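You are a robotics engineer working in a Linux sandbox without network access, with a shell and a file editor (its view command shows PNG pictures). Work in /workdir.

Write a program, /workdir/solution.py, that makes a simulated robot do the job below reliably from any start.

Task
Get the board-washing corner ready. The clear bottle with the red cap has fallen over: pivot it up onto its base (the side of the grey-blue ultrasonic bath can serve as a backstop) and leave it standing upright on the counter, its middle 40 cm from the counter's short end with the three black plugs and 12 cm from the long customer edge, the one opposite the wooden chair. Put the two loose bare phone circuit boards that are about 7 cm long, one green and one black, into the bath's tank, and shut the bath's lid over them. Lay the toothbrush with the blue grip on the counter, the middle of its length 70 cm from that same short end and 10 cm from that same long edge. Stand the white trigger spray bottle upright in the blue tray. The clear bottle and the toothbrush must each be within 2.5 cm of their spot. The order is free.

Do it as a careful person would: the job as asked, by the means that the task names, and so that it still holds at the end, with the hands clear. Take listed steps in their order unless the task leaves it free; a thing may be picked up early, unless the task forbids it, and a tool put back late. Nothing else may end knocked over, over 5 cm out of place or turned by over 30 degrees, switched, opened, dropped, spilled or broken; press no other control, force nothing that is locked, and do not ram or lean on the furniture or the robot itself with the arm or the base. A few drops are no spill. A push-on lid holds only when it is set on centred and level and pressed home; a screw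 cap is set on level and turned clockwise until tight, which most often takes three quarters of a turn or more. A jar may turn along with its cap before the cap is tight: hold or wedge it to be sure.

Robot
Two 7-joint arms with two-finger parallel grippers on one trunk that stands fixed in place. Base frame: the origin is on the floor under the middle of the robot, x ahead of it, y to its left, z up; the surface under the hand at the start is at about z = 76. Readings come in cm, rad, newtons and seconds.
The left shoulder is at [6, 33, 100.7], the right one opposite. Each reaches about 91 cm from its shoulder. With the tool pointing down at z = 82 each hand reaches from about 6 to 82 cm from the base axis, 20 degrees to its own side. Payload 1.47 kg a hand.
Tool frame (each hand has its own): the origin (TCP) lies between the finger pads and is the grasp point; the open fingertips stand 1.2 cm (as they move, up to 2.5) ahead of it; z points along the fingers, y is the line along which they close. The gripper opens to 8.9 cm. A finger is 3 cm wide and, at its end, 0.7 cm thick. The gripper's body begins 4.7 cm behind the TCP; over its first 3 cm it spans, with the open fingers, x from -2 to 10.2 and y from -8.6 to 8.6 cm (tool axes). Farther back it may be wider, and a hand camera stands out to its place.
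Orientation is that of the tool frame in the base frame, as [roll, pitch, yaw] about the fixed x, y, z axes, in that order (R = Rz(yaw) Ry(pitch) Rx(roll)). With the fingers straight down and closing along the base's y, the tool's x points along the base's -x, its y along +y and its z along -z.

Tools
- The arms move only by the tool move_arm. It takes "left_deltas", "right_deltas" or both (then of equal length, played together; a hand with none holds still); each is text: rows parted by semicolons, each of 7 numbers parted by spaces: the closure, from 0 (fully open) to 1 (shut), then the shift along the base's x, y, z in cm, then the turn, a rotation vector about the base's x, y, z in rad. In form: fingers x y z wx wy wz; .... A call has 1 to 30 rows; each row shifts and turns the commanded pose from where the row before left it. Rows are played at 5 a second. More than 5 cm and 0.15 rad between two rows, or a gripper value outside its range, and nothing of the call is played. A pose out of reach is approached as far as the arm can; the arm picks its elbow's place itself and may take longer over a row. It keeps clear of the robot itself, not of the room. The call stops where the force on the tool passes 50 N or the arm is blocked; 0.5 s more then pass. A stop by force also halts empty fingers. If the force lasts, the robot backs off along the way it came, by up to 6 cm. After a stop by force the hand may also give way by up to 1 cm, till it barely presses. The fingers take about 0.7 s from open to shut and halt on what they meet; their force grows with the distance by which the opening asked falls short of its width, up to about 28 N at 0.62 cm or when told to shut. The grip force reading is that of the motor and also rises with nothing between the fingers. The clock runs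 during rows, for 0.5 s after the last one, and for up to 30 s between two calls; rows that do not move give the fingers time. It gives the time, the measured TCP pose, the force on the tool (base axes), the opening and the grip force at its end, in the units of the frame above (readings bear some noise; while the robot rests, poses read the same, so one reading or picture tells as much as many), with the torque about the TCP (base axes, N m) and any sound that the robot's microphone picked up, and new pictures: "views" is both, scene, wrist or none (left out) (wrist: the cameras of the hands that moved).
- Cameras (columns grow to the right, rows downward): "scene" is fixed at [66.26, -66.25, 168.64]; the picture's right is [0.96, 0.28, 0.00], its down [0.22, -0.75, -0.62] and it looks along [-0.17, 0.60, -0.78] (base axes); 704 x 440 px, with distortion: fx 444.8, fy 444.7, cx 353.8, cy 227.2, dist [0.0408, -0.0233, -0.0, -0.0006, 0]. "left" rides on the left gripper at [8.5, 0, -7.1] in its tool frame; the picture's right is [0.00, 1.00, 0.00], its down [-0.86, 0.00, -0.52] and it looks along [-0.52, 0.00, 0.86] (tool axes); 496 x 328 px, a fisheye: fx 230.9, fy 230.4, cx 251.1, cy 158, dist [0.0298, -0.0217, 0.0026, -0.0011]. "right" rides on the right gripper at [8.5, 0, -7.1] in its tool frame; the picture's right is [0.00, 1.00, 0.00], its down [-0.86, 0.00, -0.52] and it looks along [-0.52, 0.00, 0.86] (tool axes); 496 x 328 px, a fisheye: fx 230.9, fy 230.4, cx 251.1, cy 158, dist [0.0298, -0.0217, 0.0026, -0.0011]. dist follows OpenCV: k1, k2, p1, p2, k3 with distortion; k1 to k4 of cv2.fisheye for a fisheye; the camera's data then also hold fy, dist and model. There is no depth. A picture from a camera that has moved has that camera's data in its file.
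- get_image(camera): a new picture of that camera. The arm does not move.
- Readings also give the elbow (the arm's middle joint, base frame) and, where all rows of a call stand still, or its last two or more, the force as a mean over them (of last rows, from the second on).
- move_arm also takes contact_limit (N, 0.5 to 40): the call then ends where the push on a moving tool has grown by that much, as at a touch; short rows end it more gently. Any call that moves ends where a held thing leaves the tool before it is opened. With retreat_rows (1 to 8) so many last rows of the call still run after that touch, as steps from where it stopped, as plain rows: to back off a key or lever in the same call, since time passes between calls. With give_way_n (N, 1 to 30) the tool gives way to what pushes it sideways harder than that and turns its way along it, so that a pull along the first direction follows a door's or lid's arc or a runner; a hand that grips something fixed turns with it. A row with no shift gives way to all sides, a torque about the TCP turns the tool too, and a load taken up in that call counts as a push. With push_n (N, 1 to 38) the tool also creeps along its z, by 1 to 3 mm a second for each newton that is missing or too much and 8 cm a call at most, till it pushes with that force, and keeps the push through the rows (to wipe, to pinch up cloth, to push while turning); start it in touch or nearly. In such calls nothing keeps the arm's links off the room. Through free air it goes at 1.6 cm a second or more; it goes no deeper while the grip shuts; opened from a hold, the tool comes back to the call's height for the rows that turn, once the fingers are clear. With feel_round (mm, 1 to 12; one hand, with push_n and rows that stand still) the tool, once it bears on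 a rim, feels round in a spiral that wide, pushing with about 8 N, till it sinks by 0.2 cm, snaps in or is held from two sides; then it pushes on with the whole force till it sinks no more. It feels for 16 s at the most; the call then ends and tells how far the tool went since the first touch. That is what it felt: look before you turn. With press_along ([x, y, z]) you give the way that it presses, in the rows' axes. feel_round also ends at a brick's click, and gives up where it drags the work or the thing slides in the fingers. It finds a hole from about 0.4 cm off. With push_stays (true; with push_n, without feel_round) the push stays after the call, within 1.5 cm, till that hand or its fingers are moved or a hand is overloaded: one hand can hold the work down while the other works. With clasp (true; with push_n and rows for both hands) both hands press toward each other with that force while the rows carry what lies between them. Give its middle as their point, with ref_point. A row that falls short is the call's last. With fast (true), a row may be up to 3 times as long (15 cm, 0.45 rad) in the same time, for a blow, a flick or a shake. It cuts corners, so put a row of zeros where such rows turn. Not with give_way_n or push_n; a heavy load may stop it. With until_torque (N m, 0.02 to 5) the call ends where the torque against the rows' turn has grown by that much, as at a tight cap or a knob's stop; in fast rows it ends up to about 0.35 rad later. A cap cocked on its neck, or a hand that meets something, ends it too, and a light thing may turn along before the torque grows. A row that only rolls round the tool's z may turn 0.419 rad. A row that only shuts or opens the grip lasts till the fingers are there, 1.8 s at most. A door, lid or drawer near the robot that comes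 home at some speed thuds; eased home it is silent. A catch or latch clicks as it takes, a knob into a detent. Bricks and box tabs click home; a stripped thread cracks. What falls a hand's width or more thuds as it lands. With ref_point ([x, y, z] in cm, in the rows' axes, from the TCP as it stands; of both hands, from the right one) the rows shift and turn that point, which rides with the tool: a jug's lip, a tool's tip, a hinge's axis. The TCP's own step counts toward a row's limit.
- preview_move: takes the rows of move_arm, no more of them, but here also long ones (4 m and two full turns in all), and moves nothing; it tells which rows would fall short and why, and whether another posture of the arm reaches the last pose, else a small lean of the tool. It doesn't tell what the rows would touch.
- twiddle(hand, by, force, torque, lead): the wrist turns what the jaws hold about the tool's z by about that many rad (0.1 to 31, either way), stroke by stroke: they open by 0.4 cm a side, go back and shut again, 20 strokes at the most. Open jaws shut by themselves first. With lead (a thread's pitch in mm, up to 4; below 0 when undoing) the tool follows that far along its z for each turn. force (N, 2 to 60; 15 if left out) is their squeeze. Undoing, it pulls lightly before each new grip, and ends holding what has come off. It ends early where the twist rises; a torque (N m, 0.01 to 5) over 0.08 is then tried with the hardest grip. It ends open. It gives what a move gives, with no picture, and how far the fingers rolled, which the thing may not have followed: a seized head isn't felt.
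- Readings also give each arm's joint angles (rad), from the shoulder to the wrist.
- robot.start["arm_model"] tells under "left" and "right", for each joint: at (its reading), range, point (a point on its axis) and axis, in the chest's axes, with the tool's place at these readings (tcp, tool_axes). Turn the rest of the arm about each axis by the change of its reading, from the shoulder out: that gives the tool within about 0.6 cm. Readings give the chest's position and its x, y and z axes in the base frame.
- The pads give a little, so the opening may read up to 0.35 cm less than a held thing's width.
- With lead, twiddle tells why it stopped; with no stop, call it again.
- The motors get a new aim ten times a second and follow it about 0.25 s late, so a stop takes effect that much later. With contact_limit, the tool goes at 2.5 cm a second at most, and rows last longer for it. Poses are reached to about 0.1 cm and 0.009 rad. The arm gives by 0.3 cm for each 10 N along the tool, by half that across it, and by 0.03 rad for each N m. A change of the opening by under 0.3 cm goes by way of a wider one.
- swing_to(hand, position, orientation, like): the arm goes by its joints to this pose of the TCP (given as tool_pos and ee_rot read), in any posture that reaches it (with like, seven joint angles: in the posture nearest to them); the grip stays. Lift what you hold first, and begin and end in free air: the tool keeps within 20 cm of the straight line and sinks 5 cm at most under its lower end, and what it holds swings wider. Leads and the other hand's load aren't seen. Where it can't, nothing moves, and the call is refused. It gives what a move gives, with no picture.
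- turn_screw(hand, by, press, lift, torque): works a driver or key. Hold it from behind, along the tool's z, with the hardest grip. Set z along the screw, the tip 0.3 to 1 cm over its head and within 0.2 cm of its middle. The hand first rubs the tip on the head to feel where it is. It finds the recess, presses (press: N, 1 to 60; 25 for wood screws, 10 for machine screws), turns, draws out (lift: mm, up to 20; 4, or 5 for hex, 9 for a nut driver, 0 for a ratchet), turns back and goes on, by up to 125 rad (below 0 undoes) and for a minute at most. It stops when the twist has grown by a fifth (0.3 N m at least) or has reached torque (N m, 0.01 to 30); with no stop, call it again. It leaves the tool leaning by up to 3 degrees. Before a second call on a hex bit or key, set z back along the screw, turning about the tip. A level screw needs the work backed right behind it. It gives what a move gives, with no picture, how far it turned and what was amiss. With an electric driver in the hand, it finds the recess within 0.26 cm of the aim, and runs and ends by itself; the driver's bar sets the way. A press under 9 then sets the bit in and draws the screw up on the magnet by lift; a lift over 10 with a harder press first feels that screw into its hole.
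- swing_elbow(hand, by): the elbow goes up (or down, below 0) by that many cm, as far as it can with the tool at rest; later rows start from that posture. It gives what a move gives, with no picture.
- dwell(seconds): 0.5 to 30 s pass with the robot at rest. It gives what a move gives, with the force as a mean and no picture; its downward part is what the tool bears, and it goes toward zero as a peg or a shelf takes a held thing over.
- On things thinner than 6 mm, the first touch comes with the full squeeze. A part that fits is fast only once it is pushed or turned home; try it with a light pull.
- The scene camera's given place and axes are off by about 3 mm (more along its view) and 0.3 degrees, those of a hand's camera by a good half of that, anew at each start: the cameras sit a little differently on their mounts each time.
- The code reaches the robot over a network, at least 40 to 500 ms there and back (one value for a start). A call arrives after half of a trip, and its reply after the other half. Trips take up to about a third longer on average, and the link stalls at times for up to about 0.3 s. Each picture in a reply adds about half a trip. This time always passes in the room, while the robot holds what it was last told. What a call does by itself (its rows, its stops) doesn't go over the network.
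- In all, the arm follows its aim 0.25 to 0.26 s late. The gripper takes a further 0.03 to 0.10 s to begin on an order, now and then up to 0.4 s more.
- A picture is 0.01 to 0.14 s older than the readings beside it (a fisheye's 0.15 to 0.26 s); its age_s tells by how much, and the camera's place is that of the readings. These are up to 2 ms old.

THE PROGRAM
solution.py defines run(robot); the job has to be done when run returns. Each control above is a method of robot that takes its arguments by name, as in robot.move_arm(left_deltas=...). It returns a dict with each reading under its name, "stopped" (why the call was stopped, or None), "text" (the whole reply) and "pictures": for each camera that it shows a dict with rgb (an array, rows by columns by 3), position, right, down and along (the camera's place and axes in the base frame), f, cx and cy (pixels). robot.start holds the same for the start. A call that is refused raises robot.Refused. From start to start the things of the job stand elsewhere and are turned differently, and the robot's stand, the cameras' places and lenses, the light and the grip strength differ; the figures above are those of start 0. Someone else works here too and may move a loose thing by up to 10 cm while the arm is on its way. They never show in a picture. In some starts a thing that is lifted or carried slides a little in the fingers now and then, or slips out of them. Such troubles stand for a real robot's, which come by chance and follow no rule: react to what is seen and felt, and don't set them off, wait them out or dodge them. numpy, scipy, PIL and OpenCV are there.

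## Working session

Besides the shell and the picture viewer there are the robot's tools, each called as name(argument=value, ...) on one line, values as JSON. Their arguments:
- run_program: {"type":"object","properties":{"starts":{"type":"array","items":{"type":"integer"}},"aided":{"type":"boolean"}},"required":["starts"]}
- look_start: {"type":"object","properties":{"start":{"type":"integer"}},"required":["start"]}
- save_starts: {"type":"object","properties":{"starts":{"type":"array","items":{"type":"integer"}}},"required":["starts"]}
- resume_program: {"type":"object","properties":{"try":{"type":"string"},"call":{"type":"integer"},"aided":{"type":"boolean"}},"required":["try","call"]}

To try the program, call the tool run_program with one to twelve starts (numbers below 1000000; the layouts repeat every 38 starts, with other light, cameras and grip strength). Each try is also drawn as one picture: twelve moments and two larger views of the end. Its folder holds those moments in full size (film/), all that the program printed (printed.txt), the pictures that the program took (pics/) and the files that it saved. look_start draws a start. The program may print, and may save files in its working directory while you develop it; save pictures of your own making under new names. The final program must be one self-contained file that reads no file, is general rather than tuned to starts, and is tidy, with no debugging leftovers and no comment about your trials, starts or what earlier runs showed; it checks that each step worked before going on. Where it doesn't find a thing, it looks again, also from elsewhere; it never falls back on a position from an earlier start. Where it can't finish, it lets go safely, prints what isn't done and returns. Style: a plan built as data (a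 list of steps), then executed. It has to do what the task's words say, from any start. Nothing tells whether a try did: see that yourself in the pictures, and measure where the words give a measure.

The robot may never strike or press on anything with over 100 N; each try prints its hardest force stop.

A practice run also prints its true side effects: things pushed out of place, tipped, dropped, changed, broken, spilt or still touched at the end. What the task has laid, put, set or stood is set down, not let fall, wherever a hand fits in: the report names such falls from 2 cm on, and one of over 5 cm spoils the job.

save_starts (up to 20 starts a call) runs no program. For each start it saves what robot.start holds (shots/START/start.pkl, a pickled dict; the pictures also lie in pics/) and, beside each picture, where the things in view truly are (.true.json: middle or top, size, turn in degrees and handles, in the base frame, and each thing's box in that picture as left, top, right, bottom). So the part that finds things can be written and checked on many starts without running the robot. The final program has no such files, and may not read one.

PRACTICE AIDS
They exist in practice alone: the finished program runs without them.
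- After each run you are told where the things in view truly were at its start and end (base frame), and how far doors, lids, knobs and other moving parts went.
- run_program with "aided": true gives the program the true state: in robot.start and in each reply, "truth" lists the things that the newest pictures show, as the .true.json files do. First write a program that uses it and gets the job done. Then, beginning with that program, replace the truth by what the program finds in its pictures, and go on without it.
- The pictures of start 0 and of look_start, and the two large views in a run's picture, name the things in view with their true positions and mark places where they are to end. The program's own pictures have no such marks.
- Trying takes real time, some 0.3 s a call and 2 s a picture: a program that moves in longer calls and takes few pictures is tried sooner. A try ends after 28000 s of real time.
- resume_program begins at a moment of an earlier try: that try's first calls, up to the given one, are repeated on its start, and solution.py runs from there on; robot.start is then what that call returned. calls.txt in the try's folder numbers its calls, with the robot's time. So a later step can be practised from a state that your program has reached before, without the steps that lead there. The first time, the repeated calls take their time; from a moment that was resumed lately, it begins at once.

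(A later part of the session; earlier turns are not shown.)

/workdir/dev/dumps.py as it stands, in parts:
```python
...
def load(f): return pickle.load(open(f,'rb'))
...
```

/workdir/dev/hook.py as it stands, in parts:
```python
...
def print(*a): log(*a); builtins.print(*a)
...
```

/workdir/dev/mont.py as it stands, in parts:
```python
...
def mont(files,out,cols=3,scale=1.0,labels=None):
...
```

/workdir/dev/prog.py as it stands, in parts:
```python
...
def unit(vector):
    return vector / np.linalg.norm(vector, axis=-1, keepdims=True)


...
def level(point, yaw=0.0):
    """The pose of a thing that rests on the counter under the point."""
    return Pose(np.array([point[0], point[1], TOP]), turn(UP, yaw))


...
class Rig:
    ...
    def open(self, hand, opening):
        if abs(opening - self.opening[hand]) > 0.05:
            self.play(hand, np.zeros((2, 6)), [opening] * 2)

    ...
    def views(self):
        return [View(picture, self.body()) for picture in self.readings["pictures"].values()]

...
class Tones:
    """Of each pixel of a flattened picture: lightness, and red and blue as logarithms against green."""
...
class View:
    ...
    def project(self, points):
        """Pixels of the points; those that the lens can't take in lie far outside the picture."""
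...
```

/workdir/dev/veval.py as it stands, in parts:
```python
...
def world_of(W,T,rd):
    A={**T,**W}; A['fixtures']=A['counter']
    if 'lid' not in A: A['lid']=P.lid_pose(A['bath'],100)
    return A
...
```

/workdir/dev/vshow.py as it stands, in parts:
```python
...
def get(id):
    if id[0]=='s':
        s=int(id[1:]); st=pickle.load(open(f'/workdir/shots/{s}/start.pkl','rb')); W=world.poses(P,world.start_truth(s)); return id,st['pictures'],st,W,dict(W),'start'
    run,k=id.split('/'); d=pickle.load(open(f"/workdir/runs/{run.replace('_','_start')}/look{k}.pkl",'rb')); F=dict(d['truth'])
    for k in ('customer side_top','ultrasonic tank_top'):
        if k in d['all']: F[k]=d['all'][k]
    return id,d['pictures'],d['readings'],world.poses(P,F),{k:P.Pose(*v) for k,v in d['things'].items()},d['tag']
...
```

```bash
cd /workdir && for f in build hook data veval vshow world feas dumps; do echo "#### $f"; cat dev/$f.py; done; ls runs | tail -30
```

```text
#### build
import sys,glob
mode=sys.argv[1] if len(sys.argv)>1 else ''
src=''.join(open(f).read() for f in sorted(glob.glob('/workdir/src/*.py'))).rstrip()+'\n'
open('/workdir/dev/prog.py','w').write(src)
if mode=='lib': sys.exit()
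if mode: src+=f'\n\nMODE={mode!r}\n'+open('/workdir/dev/hook.py').read()
open('/workdir/solution.py','w').write(src)
print(len(src.split('\n')),'lines')
#### hook
import sys, pickle, time, os
sys.path.insert(0, '/workdir/dev')
import world, types
np.set_printoptions(precision=2, suppress=True, linewidth=200)
_P = types.SimpleNamespace(**globals())
_S = dict(truth={}, fresh={}, n=0, calls=0, t0=time.time())
_call = Rig.call
import builtins
_LOG = open('log.txt', 'w', buffering=1)
def log(*a): builtins.print(*a, file=_LOG)
def print(*a): log(*a); builtins.print(*a)
def _take(reply):
    if reply.get('pictures'):
        T = world.keyed(reply.get('truth') or [])
        _S['fresh'] = T; _S['truth'].update(T)
        pickle.dump(dict(pictures=reply['pictures'], truth=T, all=dict(_S['truth']), readings={k: v for k, v in reply.items() if k not in ('pictures', 'text', 'truth')}, things={k: tuple(v) for k, v in _S['job'].things.items()} if 'job' in _S else {}, tag=_S.get('tag')), open('look%02d.pkl' % _S['n'], 'wb'))
        log('      [look %d]' % _S['n']); _S['n'] += 1
def call(self, control, **a):
    r = _call(self, control, **a); _S['calls'] += 1
    h = a.get('hand') or ('left' if 'left_deltas' in a else 'right')
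    L = {**self.readings, **r}
    if control == 'preview_move':
        log('    #%d preview' % _S['calls'], r['text'][:200]); return r
    log('    #%d %s %s t%.0f' % (_S['calls'], control[:2], h[0], L['time_s']), L[h + '_tool_pos'], 'F', r.get(h + '_mean force', L[h + '_wrist_force']), 'q', np.round(L[h + '_joint angles'], 1), 'w', L[h + '_grip_width'], 'lim', a.get('contact_limit', ''), 'TOUCH' if 'as was asked' in (r['stopped'] or '') else r['stopped'] or '', [l[:160] for l in r['text'].split('\n') if not l.startswith(('left_', 'right_', 'time', 'chest', 'stopped in', 'truth', '{', '[', 'left joints', 'right joints', 'picture'))] or '')
    _take(r); return r
Rig.call = call
_init = Job.__init__
def init(self, robot):
    _init(self, robot); _take(robot.start); _S['job'] = self
Job.__init__ = init
_attempt = attempt
def attempt(what, action):
    log('==', what, '(real %.0f s)' % (time.time() - _S['t0'])); _S['tag'] = what
    return _attempt(what, action)
_find = find
def find(name, views, things):
    F = dict(_S['fresh'])
    for k in ('customer side_top', 'ultrasonic tank_top'):
        if k in _S['truth']: F[k] = _S['truth'][k]
    true = world.poses(_P, F).get(name)
    if MODE == 'truth':
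        if true is not None and name in things and apart(true.p, things[name].p) > 0.3: (print if apart(true.p, things[name].p) > 1.5 else log)('      moved', 'look', _S['n'] - 1, name, things[name].p, '->', true.p)
        return true
    t0 = time.time(); got = _find(name, views, things)
    if got is None: log('      find', name, 'None', '' if true is None else 'MISSED', '%.1fs' % (time.time() - t0))
    else: log('      find', name, got.p, '%.0f' % got.yaw, '' if true is None else 'err %s %.0f' % (got.p - true.p, wrapped(got.yaw - true.yaw)), '%.1fs' % (time.time() - t0))
    return got
#### data
import sys,glob,pickle,json; sys.path.insert(0,'/workdir/dev')
import numpy as np, prog as P, world
def looks(pattern='0*',starts=True):
    """yields id, pictures, readings, true poses (fresh), believed things, tag"""
    if starts:
        for s in range(38):
            st=pickle.load(open(f'/workdir/shots/{s}/start.pkl','rb'))
            W=world.poses(P,world.start_truth(s))
            yield f's{s}',st['pictures'],st,W,dict(W),'start'
    for f in sorted(glob.glob(f'/workdir/runs/{pattern}/look*.pkl')):
        d=pickle.load(open(f,'rb'))
        if not d['all']: continue
        F=dict(d['truth'])
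        for k in ('customer side_top','ultrasonic tank_top'):
            if k in d['all']: F[k]=d['all'][k]
        yield f.split('/')[-2].replace('start','')+'/'+f[-6:-4],d['pictures'],d['readings'],world.poses(P,F),{k:P.Pose(*v) for k,v in d['things'].items()},d['tag'] or 'start'
import types
_START={}
def views(id,pics,rd):
    if 'arm_model' in rd: st=rd
    else:
        run=id.split('/')[0]
        if run not in _START: _START[run]=pickle.load(open('/workdir/runs/'+run.replace('_','_start')+'/look00.pkl','rb'))['readings']
        st=_START[run]
    rig=P.Rig(types.SimpleNamespace(start=st)); rig.readings.update(rd); rig.readings['pictures']=pics
    return dict(zip(pics,rig.views()))
#### veval
import os; os.environ['OMP_NUM_THREADS']=os.environ['OPENBLAS_NUM_THREADS']='1'
import sys,time; sys.path.insert(0,'/workdir/dev')
from data import *; import cv2; cv2.setNumThreads(1)
SYM={'tray':180}
def world_of(W,T,rd):
    A={**T,**W}; A['fixtures']=A['counter']
    if 'lid' not in A: A['lid']=P.lid_pose(A['bath'],100)
    return A
def anchor_of(look,pose):
    a=pose.times(look.rest.inverse()); 
    return a
def err(name,got,true):
    if name=='bottle':
        if (got.R[2,2]>.9)!=(true.R[2,2]>.9): return 9.,0.,np.zeros(2)
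        d=(got.at((0,0,19))-true.at((0,0,19)))[:2]
        return np.linalg.norm(d),0. if got.R[2,2]>.9 else P.wrapped(P.heading(got.R[:,2])-P.heading(true.R[:,2])),d
    y=P.wrapped(got.yaw-true.yaw)
    if name=='tray': y=(y+90)%180-90
    if 'board' in name and got.R[2,2]*true.R[2,2]<0: y=170
    return P.apart(got.p,true.p),y,true.local(got.p)[:2]
def job(item):
    id,pics,rd,W,T,tag=item; out=[]
    if 'counter' not in W: return out
    A=world_of(W,T,rd)
    for k,v in views(id,pics,rd).items():
        for name in NAMES:
            if name not in W: continue
            true=W[name]
            if name=='bath' and A['lid'].R[0,0]>0.5: continue
            held=any(np.linalg.norm(true.p[:2]-rd[h+'_tool_pos'][:2])<6 and any(abs(rd[h+'_grip_width']-w)<.3 for w in (7.2,4.4,3.37,2.4,1.5)) for h in P.HANDS)
            if 'board' in name and true.p[2]>77 or held and name!='bath': continue
            H=P.hiders_of(name,A); t0=time.time(); S=[]
            for li,look in enumerate(P.LOOKS[name]):
                for seed in P.seeds(look,v,H,A['counter']):
                    s=P.fit(look,v,H,seed,0.5*look.size+1,look.turns)
                    if s: S.append((s.quality,s.share,s.doubt,*err(name,s.pose,true),li))
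            t1=time.time()
            look=max(P.LOOKS[name],key=lambda l:anchor_of(l,true).R[2,2]); a=anchor_of(look,true)
            s=P.fit(look,v,H,a.p+[.4,-.3,0],1.5,[a.yaw+3])
            out.append(dict(id=id,cam=k,tag=tag,name=name,found=S,track=s and (s.quality,s.share,s.doubt,*err(name,s.pose,true)),t=(t1-t0,time.time()-t1)))
    return out
if __name__=='__main__':
    NAMES=[n.replace('_',' ') for n in sys.argv[1].split(',')]; step=int(sys.argv[2]) if len(sys.argv)>2 else 1
    from multiprocessing import Pool
    items=[x for i,x in enumerate(looks('01[1-9]*')) if i%step==0]
    R=sum(Pool(2).map(job,items,4),[])
    np.set_printoptions(precision=2,suppress=True,linewidth=200)
    for name in NAMES:
        r=[x for x in R if x['name']==name]; pickle.dump(r,open(f'/tmp/ve_{name}.pkl','wb'))
        needs=P.LOOKS[name][0].needs
        print('==',name,len(r),'time',np.mean([x['t'] for x in r],0))
        for lo,hi in ((0,.6),(.6,1.1),(1.1,2),(2,3)):
            t=[x['track'] for x in r if x['track'] and x['track'][1]>.6 and lo<x['track'][2]<=hi]
            if t:
                a=np.array([x[:5] for x in t]); print(f' doubt {lo}-{hi} n={len(t)} q(2,10,50)',np.percentile(a[:,0],[2,10,50]),'err(50,90,100)',np.percentile(a[:,3],[50,90,100]),'yaw',np.percentile(abs(a[:,4]),[50,90,100]),'bias',np.median([x[5] for x in t],0))
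        bad=lambda s:s[3]>max(2,1.5*s[2]) or abs(s[4])>25
        fp=sorted([(round(s[0],2),round(s[1],2),round(s[2],1),round(s[3],1),round(s[4]),x['id'],x['cam'][0]) for x in r for s in x['found'] if bad(s) and s[1]>.6 and s[2]<3 and not any(not bad(g) and g[0]*g[1]>s[0]*s[1] for g in x['found'])],reverse=True)
        print(' false:',*[' '.join(map(str,f))+';' for f in fp[:8]])
        miss=[(x['id'],x['cam'][0],round(x['track'][2],1)) for x in r if x['track'] and x['track'][1]>.6 and x['track'][0]>needs and x['track'][2]<2 and not any(not bad(s) and s[0]>needs for s in x['found'])]
        print(' missed by search:',len(miss),miss[:8])
        low=sorted([(round(x['track'][0],2),round(x['track'][1],2),round(x['track'][2],1),x['id'],x['cam'][0]) for x in r if x['track'] and x['track'][1]>.6 and x['track'][2]<1.2])
        print(' lowest:',*[' '.join(map(str,f))+';' for f in low[:6]])
#### vshow
import sys; sys.path.insert(0,'/workdir/dev')
from data import *; import cv2; from mont import mont
from veval import world_of, anchor_of
def get(id):
    if id[0]=='s':
        s=int(id[1:]); st=pickle.load(open(f'/workdir/shots/{s}/start.pkl','rb')); W=world.poses(P,world.start_truth(s)); return id,st['pictures'],st,W,dict(W),'start'
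    run,k=id.split('/'); d=pickle.load(open(f"/workdir/runs/{run.replace('_','_start')}/look{k}.pkl",'rb')); F=dict(d['truth'])
    for k in ('customer side_top','ultrasonic tank_top'):
        if k in d['all']: F[k]=d['all'][k]
    return id,d['pictures'],d['readings'],world.poses(P,F),{k:P.Pose(*v) for k,v in d['things'].items()},d['tag']
def draw(look,v,H,anchor,size=240,zoom=1.0):
    p=P.Patch(v,anchor.p+look.height*P.UP,look.reach,look.pitch,H)
    t=p.tones; g=t.light*3/(1+np.exp(t.red)+np.exp(t.blue)); rgb=(np.dstack([g*np.exp(t.blue),g,g*np.exp(t.red)])*220).clip(0,255).astype(np.uint8)
    out=[rgb]; qs=[]
    for w,c,i,a in p.stencils(look,anchor):
        s=p.signs(c); im=np.dstack([((s+.5)*255).astype(np.uint8)]*3); qs.append(float((s*(i-a)).sum()))
        im[...,2]=np.where(a>0,im[...,2]//2+127,im[...,2]); im[...,1]=np.where(i>0,im[...,1]//2+127,im[...,1]); im[...,0]=np.where((i>0)|(a>0),im[...,0]//2,im[...,0])
        out.append(im)
    h=len(rgb); c=int(h*(1-1/zoom)/2)
    return np.hstack([cv2.resize(o[c:h-c,c:h-c][::-1],(size,size)) for o in out]),qs
def show(name,specs,cols=2,mode='track',size=240,zoom=1.0):
    ims=[];L=[]
    for spec in specs:
        id,c=spec.split(); id,pics,rd,W,T,tag=get(id); A=world_of(W,T,rd); v=[v for k,v in views(id,pics,rd).items() if k[0]==c][0]
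        H=P.hiders_of(name,A)
        if mode=='search':
            S=[(P.fit(look,v,H,seed,0.5*look.size+1,look.turns),look) for look in P.LOOKS[name] for seed in P.seeds(look,v,H,A['counter'])]
            s,look=max([x for x in S if x[0]],key=lambda x:x[0].quality*x[0].share); a=anchor_of(look,s.pose)
        else:
            look=max(P.LOOKS[name],key=lambda l:anchor_of(l,W[name]).R[2,2]); a=anchor_of(look,W[name])
            if mode=='track': a=anchor_of(look,P.fit(look,v,H,a.p,1.5,[a.yaw]).pose)
        im,qs=draw(look,v,H,P.level(a.p,a.yaw),size,zoom); ims.append(im); L.append(spec+' '+' '.join('%.2f'%q for q in qs))
    mont(ims,'/workdir/v/a.png',cols,1,L)
if __name__=='__main__':
    show(sys.argv[1].replace('_',' '),sys.argv[3].split(','),int(sys.argv[4]) if len(sys.argv)>4 else 2,sys.argv[2],zoom=float(sys.argv[5]) if len(sys.argv)>5 else 1)
#### world
"""truth -> poses"""
import json,pickle,numpy as np
NAMES={'corroded green phone board':'green board','corroded black phone board':'black board','board brush':'brush','alcohol spray':'sprayer','blue parts tray':'tray','bath fluid bottle':'bottle'}
def keyed(things):
    return {t['name']+('_top' if 'top' in t else ''):t for t in things}
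def start_truth(s):
    T={}
    for c in ('scene','left','right'):
        T.update(keyed(json.load(open(f'/workdir/shots/{s}/pics/000_{c}.true.json'))['things']))
    return T
def poses(P,T):
    W={}
    if 'customer side_top' in T:
        t=T['customer side_top']; yaw=P.wrapped(t['yaw']-90)
        if abs(yaw)>90: yaw=P.wrapped(yaw+180)
        W['counter']=P.level(P.level(t['top'],yaw).at((-12.5,80,0)),yaw)
    if 'ultrasonic tank_top' in T:
        t=T['ultrasonic tank_top']; yaw=P.wrapped(t['yaw']-90)
        if abs(yaw)>90: yaw=P.wrapped(yaw+180)
        W['bath']=P.level(t['top'],yaw)
    elif 'counter' in W: W['bath']=P.level(W['counter'].at((33.5,-32,0)),W['counter'].yaw)
    for k,n in NAMES.items():
        if k not in T: continue
        t=T[k]; c=np.array(t['centre'],float); pose=P.level(c,t['yaw'])
        if n=='sprayer':
            pose=P.level(pose.at((.45,0,0)),t['yaw'])
            if t['tilt']>15: continue
        if 'board' in n:
            if c[2]>78: pose=pose.raised(c[2]-76.15)
            if t['tilt']>90: pose=P.Pose(pose.p,pose.R@P.turn(P.X,180))
        if n=='bottle':
            if t['tilt']<20: pose=P.level(T['lid']['centre'] if 'lid' in T and T['lid']['centre'][2]>90 else c,0)
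            elif 'lid' in T:
                cap=np.array(T['lid']['centre'],float); a=P.unit(cap-c); R=P.turn(P.UP,P.heading(a))@P.turn(P.Y,90-np.degrees(np.arcsin(a[2])))
                pose=P.Pose(cap-a*P.CAP_HEIGHT,R)
            else: continue
        W[n]=pose
    return W
#### feas
import sys,time,pickle; sys.path.insert(0,'/workdir/dev')
import numpy as np, prog as P, world
from scipy.spatial.transform import Rotation
def setup(s):
    st=pickle.load(open(f'/workdir/shots/{s}/start.pkl','rb'))
    chest=P.Pose(np.array(st['chest position']),np.array(st['chest axes']).T)
    arms={h:P.Arm(st['arm_model'][h],chest) for h in P.HANDS}
    poses={h:P.Pose(np.array(st[h+'_tool_pos']),Rotation.from_euler('xyz',st[h+'_ee_rot']).as_matrix()) for h in P.HANDS}
    joints={h:np.array(st[h+'_joint angles']) for h in P.HANDS}
    W=world.poses(P,world.start_truth(s)); W['robot']=P.Pose(np.zeros(3),np.eye(3)); W['fixtures']=W['counter']; W['lid']=P.lid_pose(W['bath'],100)
    return arms,poses,joints,W
def tag(r,t0):
    if r is None: return '--(%.0f)'%(time.time()-t0)
    g=r.legs.get('reach',r.legs['look']).poses[-1]
    return '%s%02d c%.1f(%.0f)'%(r.hand[0].upper(),np.degrees(np.arccos(-g.R[2,2].clip(-1,1))),r.comfort.max(),time.time()-t0)
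def seq(arms,poses,joints,W):
    out=[]
    def plan(label,opts):
        t0=time.time(); pl=P.Planner(arms,poses,joints,P.Solids(W)); r=pl.fresh(opts); out.append(label+':'+tag(r,t0)+('!' if r and pl.cramped else '')); return r
    def moved(n,r,leg='lower'):
        W[n]=r.legs[leg].poses[-1].times(r.legs['reach'].poses[-1].inverse().times(W[n]))
    if 'brush' in W:
        r=plan('br',P.brush_options(W))
        if r: moved('brush',r)
    left=[b for b in P.BOARDS if b in W]
    for b in list(left):
        r=plan(b[0],P.tank_options(W,b))
        if r: moved(b,r); left.remove(b)
    r=plan('pv',P.pivot_options(W))
    if r:
        moved('bottle',r,'pivot'); W['bottle']=P.level(W['bottle'].p)
        if left:
            r=plan('as',P.aside_options(W,left))
            if r: moved('bottle',r)
    for b in left*2:
        if W[b].p[2]>78: continue
        r=plan(b[0],P.tank_options(W,b))
        if not r:
            r=plan('sh',P.shift_options(W,b))
            if r: moved(b,r); r=plan(b[0],P.tank_options(W,b))
        if r: moved(b,r)
    if any(W[b].p[2]<78 for b in left): out.append('BOARDFAIL')
    r=plan('sp',P.spot_options(W))
    if r: moved('bottle',r)
    r=plan('lid',P.lid_options(W)); W['lid']=P.lid_pose(W['bath'],0)
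    if 'sprayer' in W and 'tray' in W: r=plan('spr',P.sprayer_options(W))
    return ' '.join(out)
def one(s):
    a=setup(s); W=a[3]
    return f"{s} {W['counter'].p[:2]} "+seq(*a)
if __name__=='__main__':
    from multiprocessing import Pool
    for l in Pool(2).imap(one,[int(x) for x in sys.argv[1:]] or range(38)):
        if len(sys.argv)>1 or 'FAIL' in l or '!' in l or any(k+':--' in l for k in ('br','pv','as','sh','sp','lid','spr')): print(l,flush=True)
#### dumps
import pickle,glob,sys,os,cv2,numpy as np
sys.path.insert(0,'/workdir/dev')
from mont import mont
def load(f): return pickle.load(open(f,'rb'))
if __name__=='__main__':
    run=sys.argv[1]; cam=sys.argv[2]; out=sys.argv[3]
    fs=sorted(glob.glob(f'/workdir/runs/{run}/look*.pkl'))
    if len(sys.argv)>4: fs=[fs[int(i)] for i in sys.argv[4].split(',')]
    ims=[];L=[]
    for f in fs:
        d=load(f)
        for k,p in d['pictures'].items():
            if (k=='scene')==(cam=='scene'): ims.append(p['rgb'][...,::-1].copy()); L.append(f[-6:-4]+' '+k[0]+' '+str(d['tag'])[:22])
    mont(ims,out,3 if cam=='scene' else 4,float(sys.argv[5]) if len(sys.argv)>5 else 1.0,L)
003_start0
004_start0
005_start0
006_start0
007_start10
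008_start0
009_start0
010_start0
010_start10
010_start11
011_start41
011_start43
011_start44
011_start46
011_start50
011_start52
011_start58
011_start63
011_start67
011_start69
011_start70
011_start73
012_start41
```

```bash
cd /workdir && export OMP_NUM_THREADS=1 && python3 dev/build.py lib && sed -i "s/if k\[0\]==c\]\[0\]/if k[0]==c or (c=='h' and k!='scene')][0]/" dev/vshow.py && time python3 dev/feas.py
```

```text
3 [25. 57.] br:R00 c0.1(0) g:L00 c0.3(0) b:--(0) pv:R23 c0.3(0) as:L00 c0.6(0) b:L00 c0.3(1)! sp:L00 c0.5(0) lid:L29 c0.1(0) spr:R00 c0.8(0)
8 [30. 52.] br:R00 c0.4(0) g:L00 c0.3(1)! b:L00 c0.4(0) pv:R23 c0.7(0) sp:L00 c0.7(0) lid:L29 c0.2(0) spr:R00 c0.3(0)
11 [30. 62.] br:R00 c0.4(0) g:--(0) b:L00 c0.3(0)! pv:L13 c0.2(2)! as:L00 c0.3(0) g:--(0) sh:L14 c0.1(0) g:L00 c0.6(0) sp:L00 c0.5(0) lid:L29 c0.2(0) spr:R00 c0.8(0)
14 [35. 52.] br:R00 c0.5(0) g:--(0) b:L00 c0.7(0) pv:L13 c0.2(0) as:L00 c0.8(0) g:--(0) sh:L42 c0.3(0)! g:L00 c0.4(0) sp:L00 c0.9(0) lid:L21 c0.4(0)
29 [40. 52.] br:R15 c0.4(0) g:--(0) b:--(0) pv:L23 c0.2(0) as:L00 c1.0(0) g:L00 c0.1(1)! b:--(0) sh:L29 c0.5(0) b:L00 c0.5(0) sp:L00 c1.0(0) lid:L29 c0.2(0)
35 [40. 47.] br:R16 c0.2(1)! g:--(0) b:L00 c0.3(0) pv:L13 c0.2(0) as:L00 c1.0(0) g:--(0) sh:L29 c0.8(0) g:L00 c0.5(0) sp:L00 c1.0(0) lid:L29 c0.3(0) spr:R00 c0.7(0)
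real	0m19.994s
user	0m38.874s
sys	0m0.087s
```

```bash
cd /workdir && export OMP_NUM_THREADS=1 && cat > dev/lst.py <<'E'
import sys,pickle
n=sys.argv[1].replace('_',' '); r=pickle.load(open(f'/tmp/ve_{n}.pkl','rb'))
lo,hi=float(sys.argv[2]),float(sys.argv[3])
print(','.join(f"{x['id']} {x['cam'][0]}" for x in r if x['track'] and x['track'][1]>.6 and lo<x['track'][2]<hi and (len(sys.argv)<5 or sys.argv[4] in x['tag'])))
E
python3 dev/lst.py bottle 0 1.5 "look over"; python3 dev/lst.py bottle 0 1.5 pivot; python3 dev/lst.py bottle 0 3 start
```

```text
011_41/01 l,011_44/02 l,011_46/01 l,011_52/01 l,011_63/03 r,011_67/02 l,011_69/02 l,011_70/01 r
011_44/08 l,011_63/09 l,011_69/08 l
s0 s,s0 r,s0 l,s3 r,s3 l,s6 s,s6 r,s6 l,s9 s,s9 r,s9 l,s12 s,s12 r,s12 l,s15 s,s15 r,s15 l,s18 s,s18 r,s18 l,s21 r,s21 l,s24 s,s24 r,s24 l,s27 s,s27 r,s27 l,s30 s,s30 r,s30 l,s33 r,s33 l,s36 r,s36 l,011_43/00 s,011_43/00 r,011_43/00 l,011_50/00 s,011_50/00 r,011_50/00 l,011_58/00 s,011_58/00 r,011_58/00 l,011_63/00 s,011_63/00 r,011_63/00 l,011_73/00 s,011_73/00 r,011_73/00 l
```

```bash
cd /workdir && export OMP_NUM_THREADS=1 && python3 dev/vshow.py bottle truth "011_41/01 l,011_44/02 l,011_46/01 l,011_52/01 l,011_63/03 r,011_70/01 r,011_44/08 l,011_63/09 l,011_69/08 l,s0 s" 2 1 && echo ok
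```

```text
ok
```

View /workdir/v/a.png

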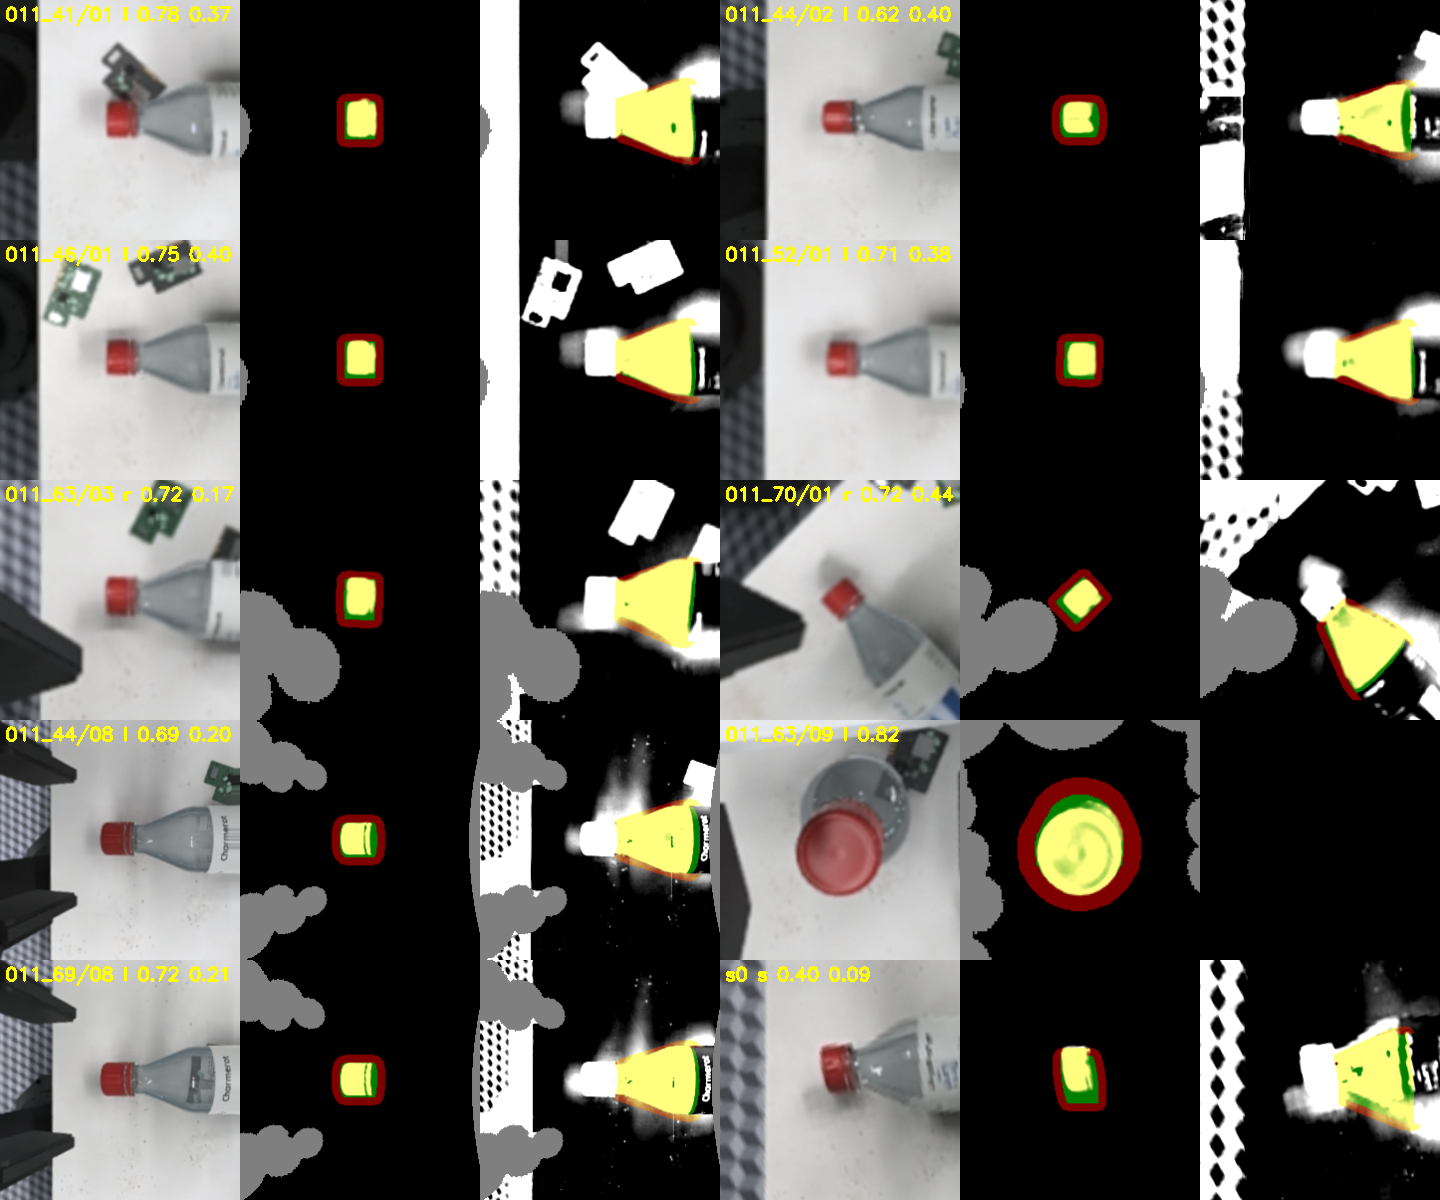

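```bash
cd /workdir && export OMP_NUM_THREADS=1 && cat > dev/flat.py <<'E'
"""flattened views in the thing's own frame"""
import sys; sys.path.insert(0,'/workdir/dev')
from vshow import *
def flat(v,origin,ex,ey,xs,ys):
    pts=origin+xs[None,:,None]*ex+ys[::-1][:,None,None]*ey
    return cv2.remap(v.rgb,v.project(pts).astype(np.float32),None,cv2.INTER_LINEAR)
def load(spec):
    id,c=spec.split(); id,pics,rd,W,T,tag=get(id); v=[v for k,v in views(id,pics,rd).items() if k[0]==c or (c=='h' and k!='scene')][0]
    return v,W,world_of(W,T,rd)
def chans(rgb,pitch,gain=400):
    t=P.Tones(rgb,pitch); g=lambda a:np.dstack([(128+gain*a).clip(0,255).astype(np.uint8)]*3)
    return [(rgb[...,::-1]*220).clip(0,255).astype(np.uint8),g(t.red),g(t.blue)]
E
cat > /tmp/a.py <<'E'
import sys; sys.path.insert(0,'/workdir/dev')
from flat import *
ims=[];L=[]
for spec in "011_41/01 l,011_44/02 l,011_46/01 l,011_63/03 r,011_70/01 r,011_44/08 l,011_69/08 l,s0 l,s6 r,s12 s".split(','):
    v,W,A=load(spec); b=W['bottle']; ax=P.unit(b.R[:,2]*[1,1,0]); 
    o=P.level(b.p).p+3.25*P.UP
    im=flat(v,o,ax,np.cross(P.UP,ax),np.arange(-2,22,.05),np.arange(-5,5,.05))
    c=chans(im,.05,800)
    for x in range(0,22,2): cv2.line(c[0],(int((x+2)/.05),0),(int((x+2)/.05),8),(0,0,255),1)
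    ims.append(np.hstack(c)); L.append(spec)
mont(ims,'/workdir/v/a.png',1,0.8,L)
E
python3 /tmp/a.py && echo ok
```

```text
ok
```

View /workdir/v/a.png

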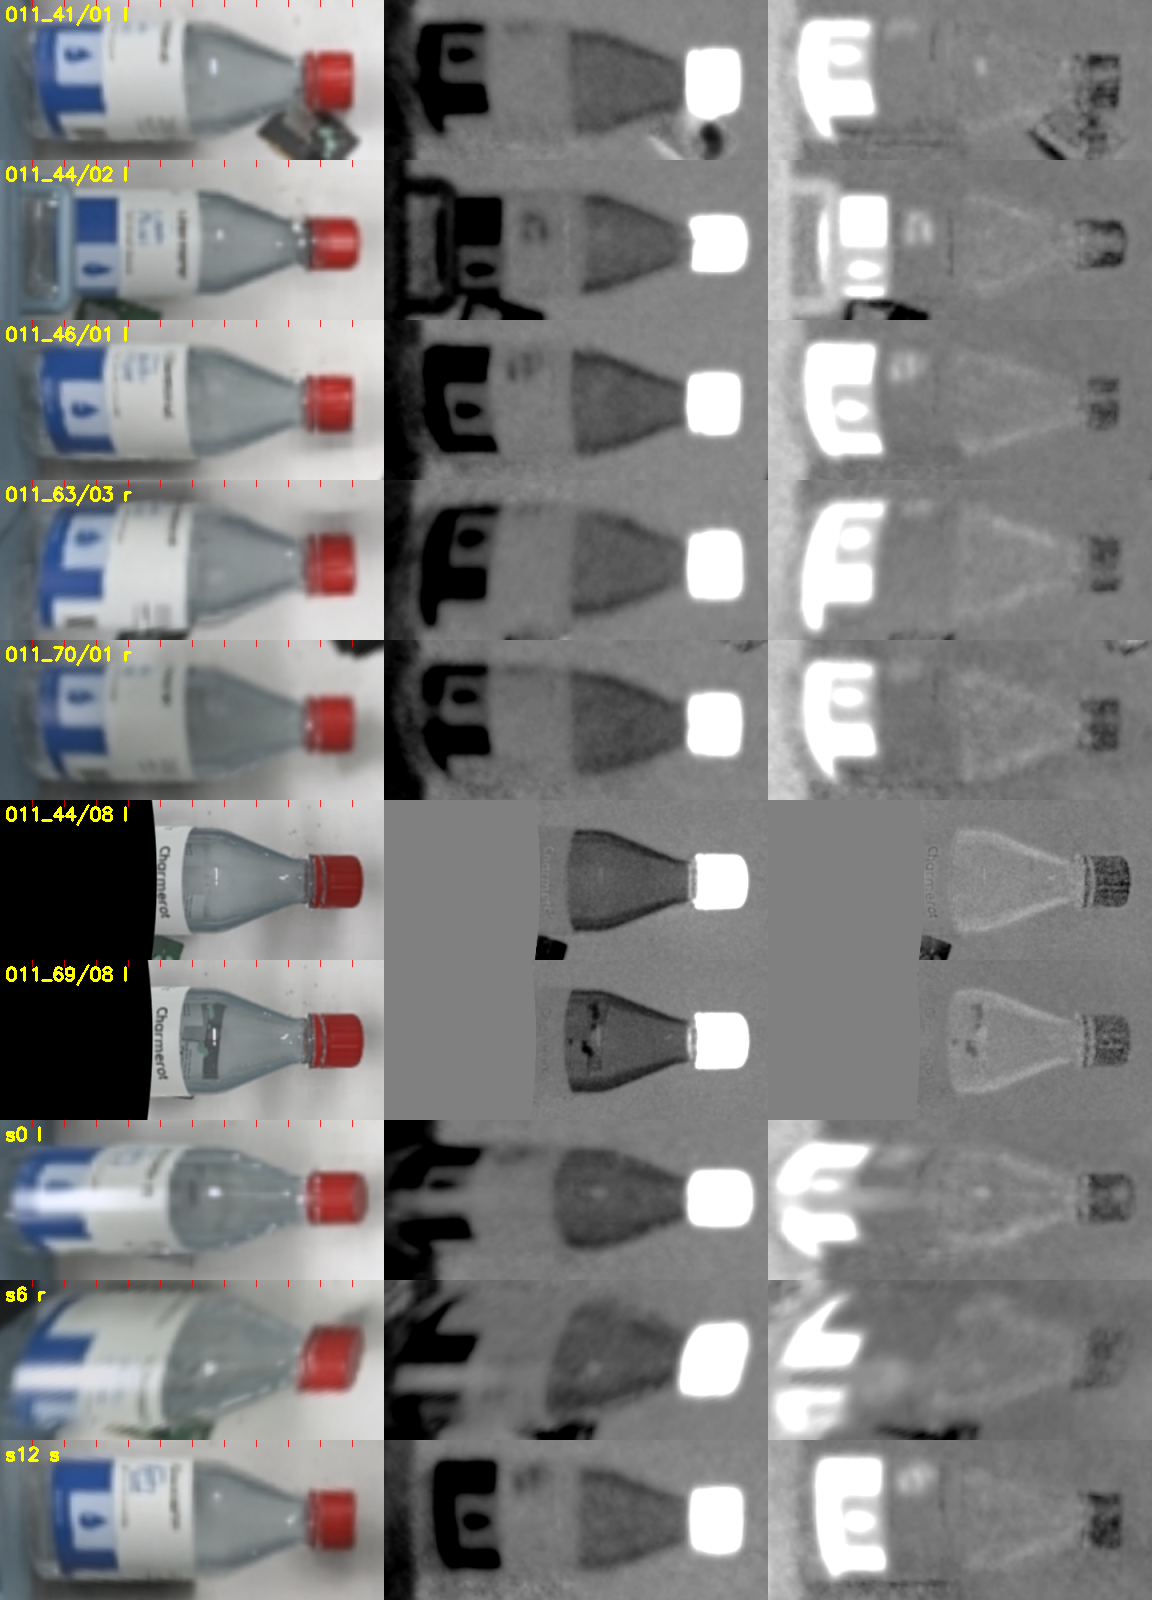

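```bash
cd /workdir && export OMP_NUM_THREADS=1 && python3 dev/lst.py brush 0 1.3; cat > /tmp/a.py <<'E'
import sys,pickle; sys.path.insert(0,'/workdir/dev')
from flat import *
r=pickle.load(open('/tmp/ve_brush.pkl','rb'))
specs=[f"{x['id']} {x['cam'][0]}" for x in r if x['track'] and x['track'][1]>.6 and x['track'][2]<1.0]
ims=[];L=[]
for spec in specs[::max(1,len(specs)//16)][:16]:
    v,W,A=load(spec); b=W['brush']
    im=flat(v,b.p+.7*P.UP,b.R[:,0],b.R[:,1],np.arange(-12,12,.05),np.arange(-2.5,2.5,.05))
    c=chans(im,.05,800)
    for x in range(-10,12,2): cv2.line(c[0],(int((x+12)/.05),0),(int((x+12)/.05),8),(0,0,255),1)
    ims.append(np.hstack(c)); L.append(spec)
mont(ims,'/workdir/v/a.png',1,0.9,L)
E
python3 /tmp/a.py && echo ok
```

```text
s0 r,s3 r,s6 r,s9 r,s15 r,s24 r,011_41/04 r,011_41/07 l,011_41/19 l,011_41/25 r,011_43/00 r,011_43/03 r,011_43/06 l,011_43/15 l,011_43/27 r,011_44/02 l,011_44/14 l,011_44/23 r,011_44/26 r,011_46/04 r,011_46/07 l,011_46/10 l,011_46/16 l,011_46/22 r,011_50/03 r,011_50/12 r,011_50/15 r,011_50/18 r,011_52/04 r,011_52/07 l,011_52/19 l,011_58/03 r,011_58/18 l,011_58/24 r,011_63/03 r,011_63/06 l,011_63/18 l,011_63/30 r,011_67/02 l,011_67/08 l,011_67/14 l,011_69/02 l,011_69/14 l,011_69/23 r,011_69/26 r,011_70/07 r,011_70/10 r,011_70/13 r,011_70/16 r,011_73/03 r,011_73/06 l,011_73/21 r
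ok
```

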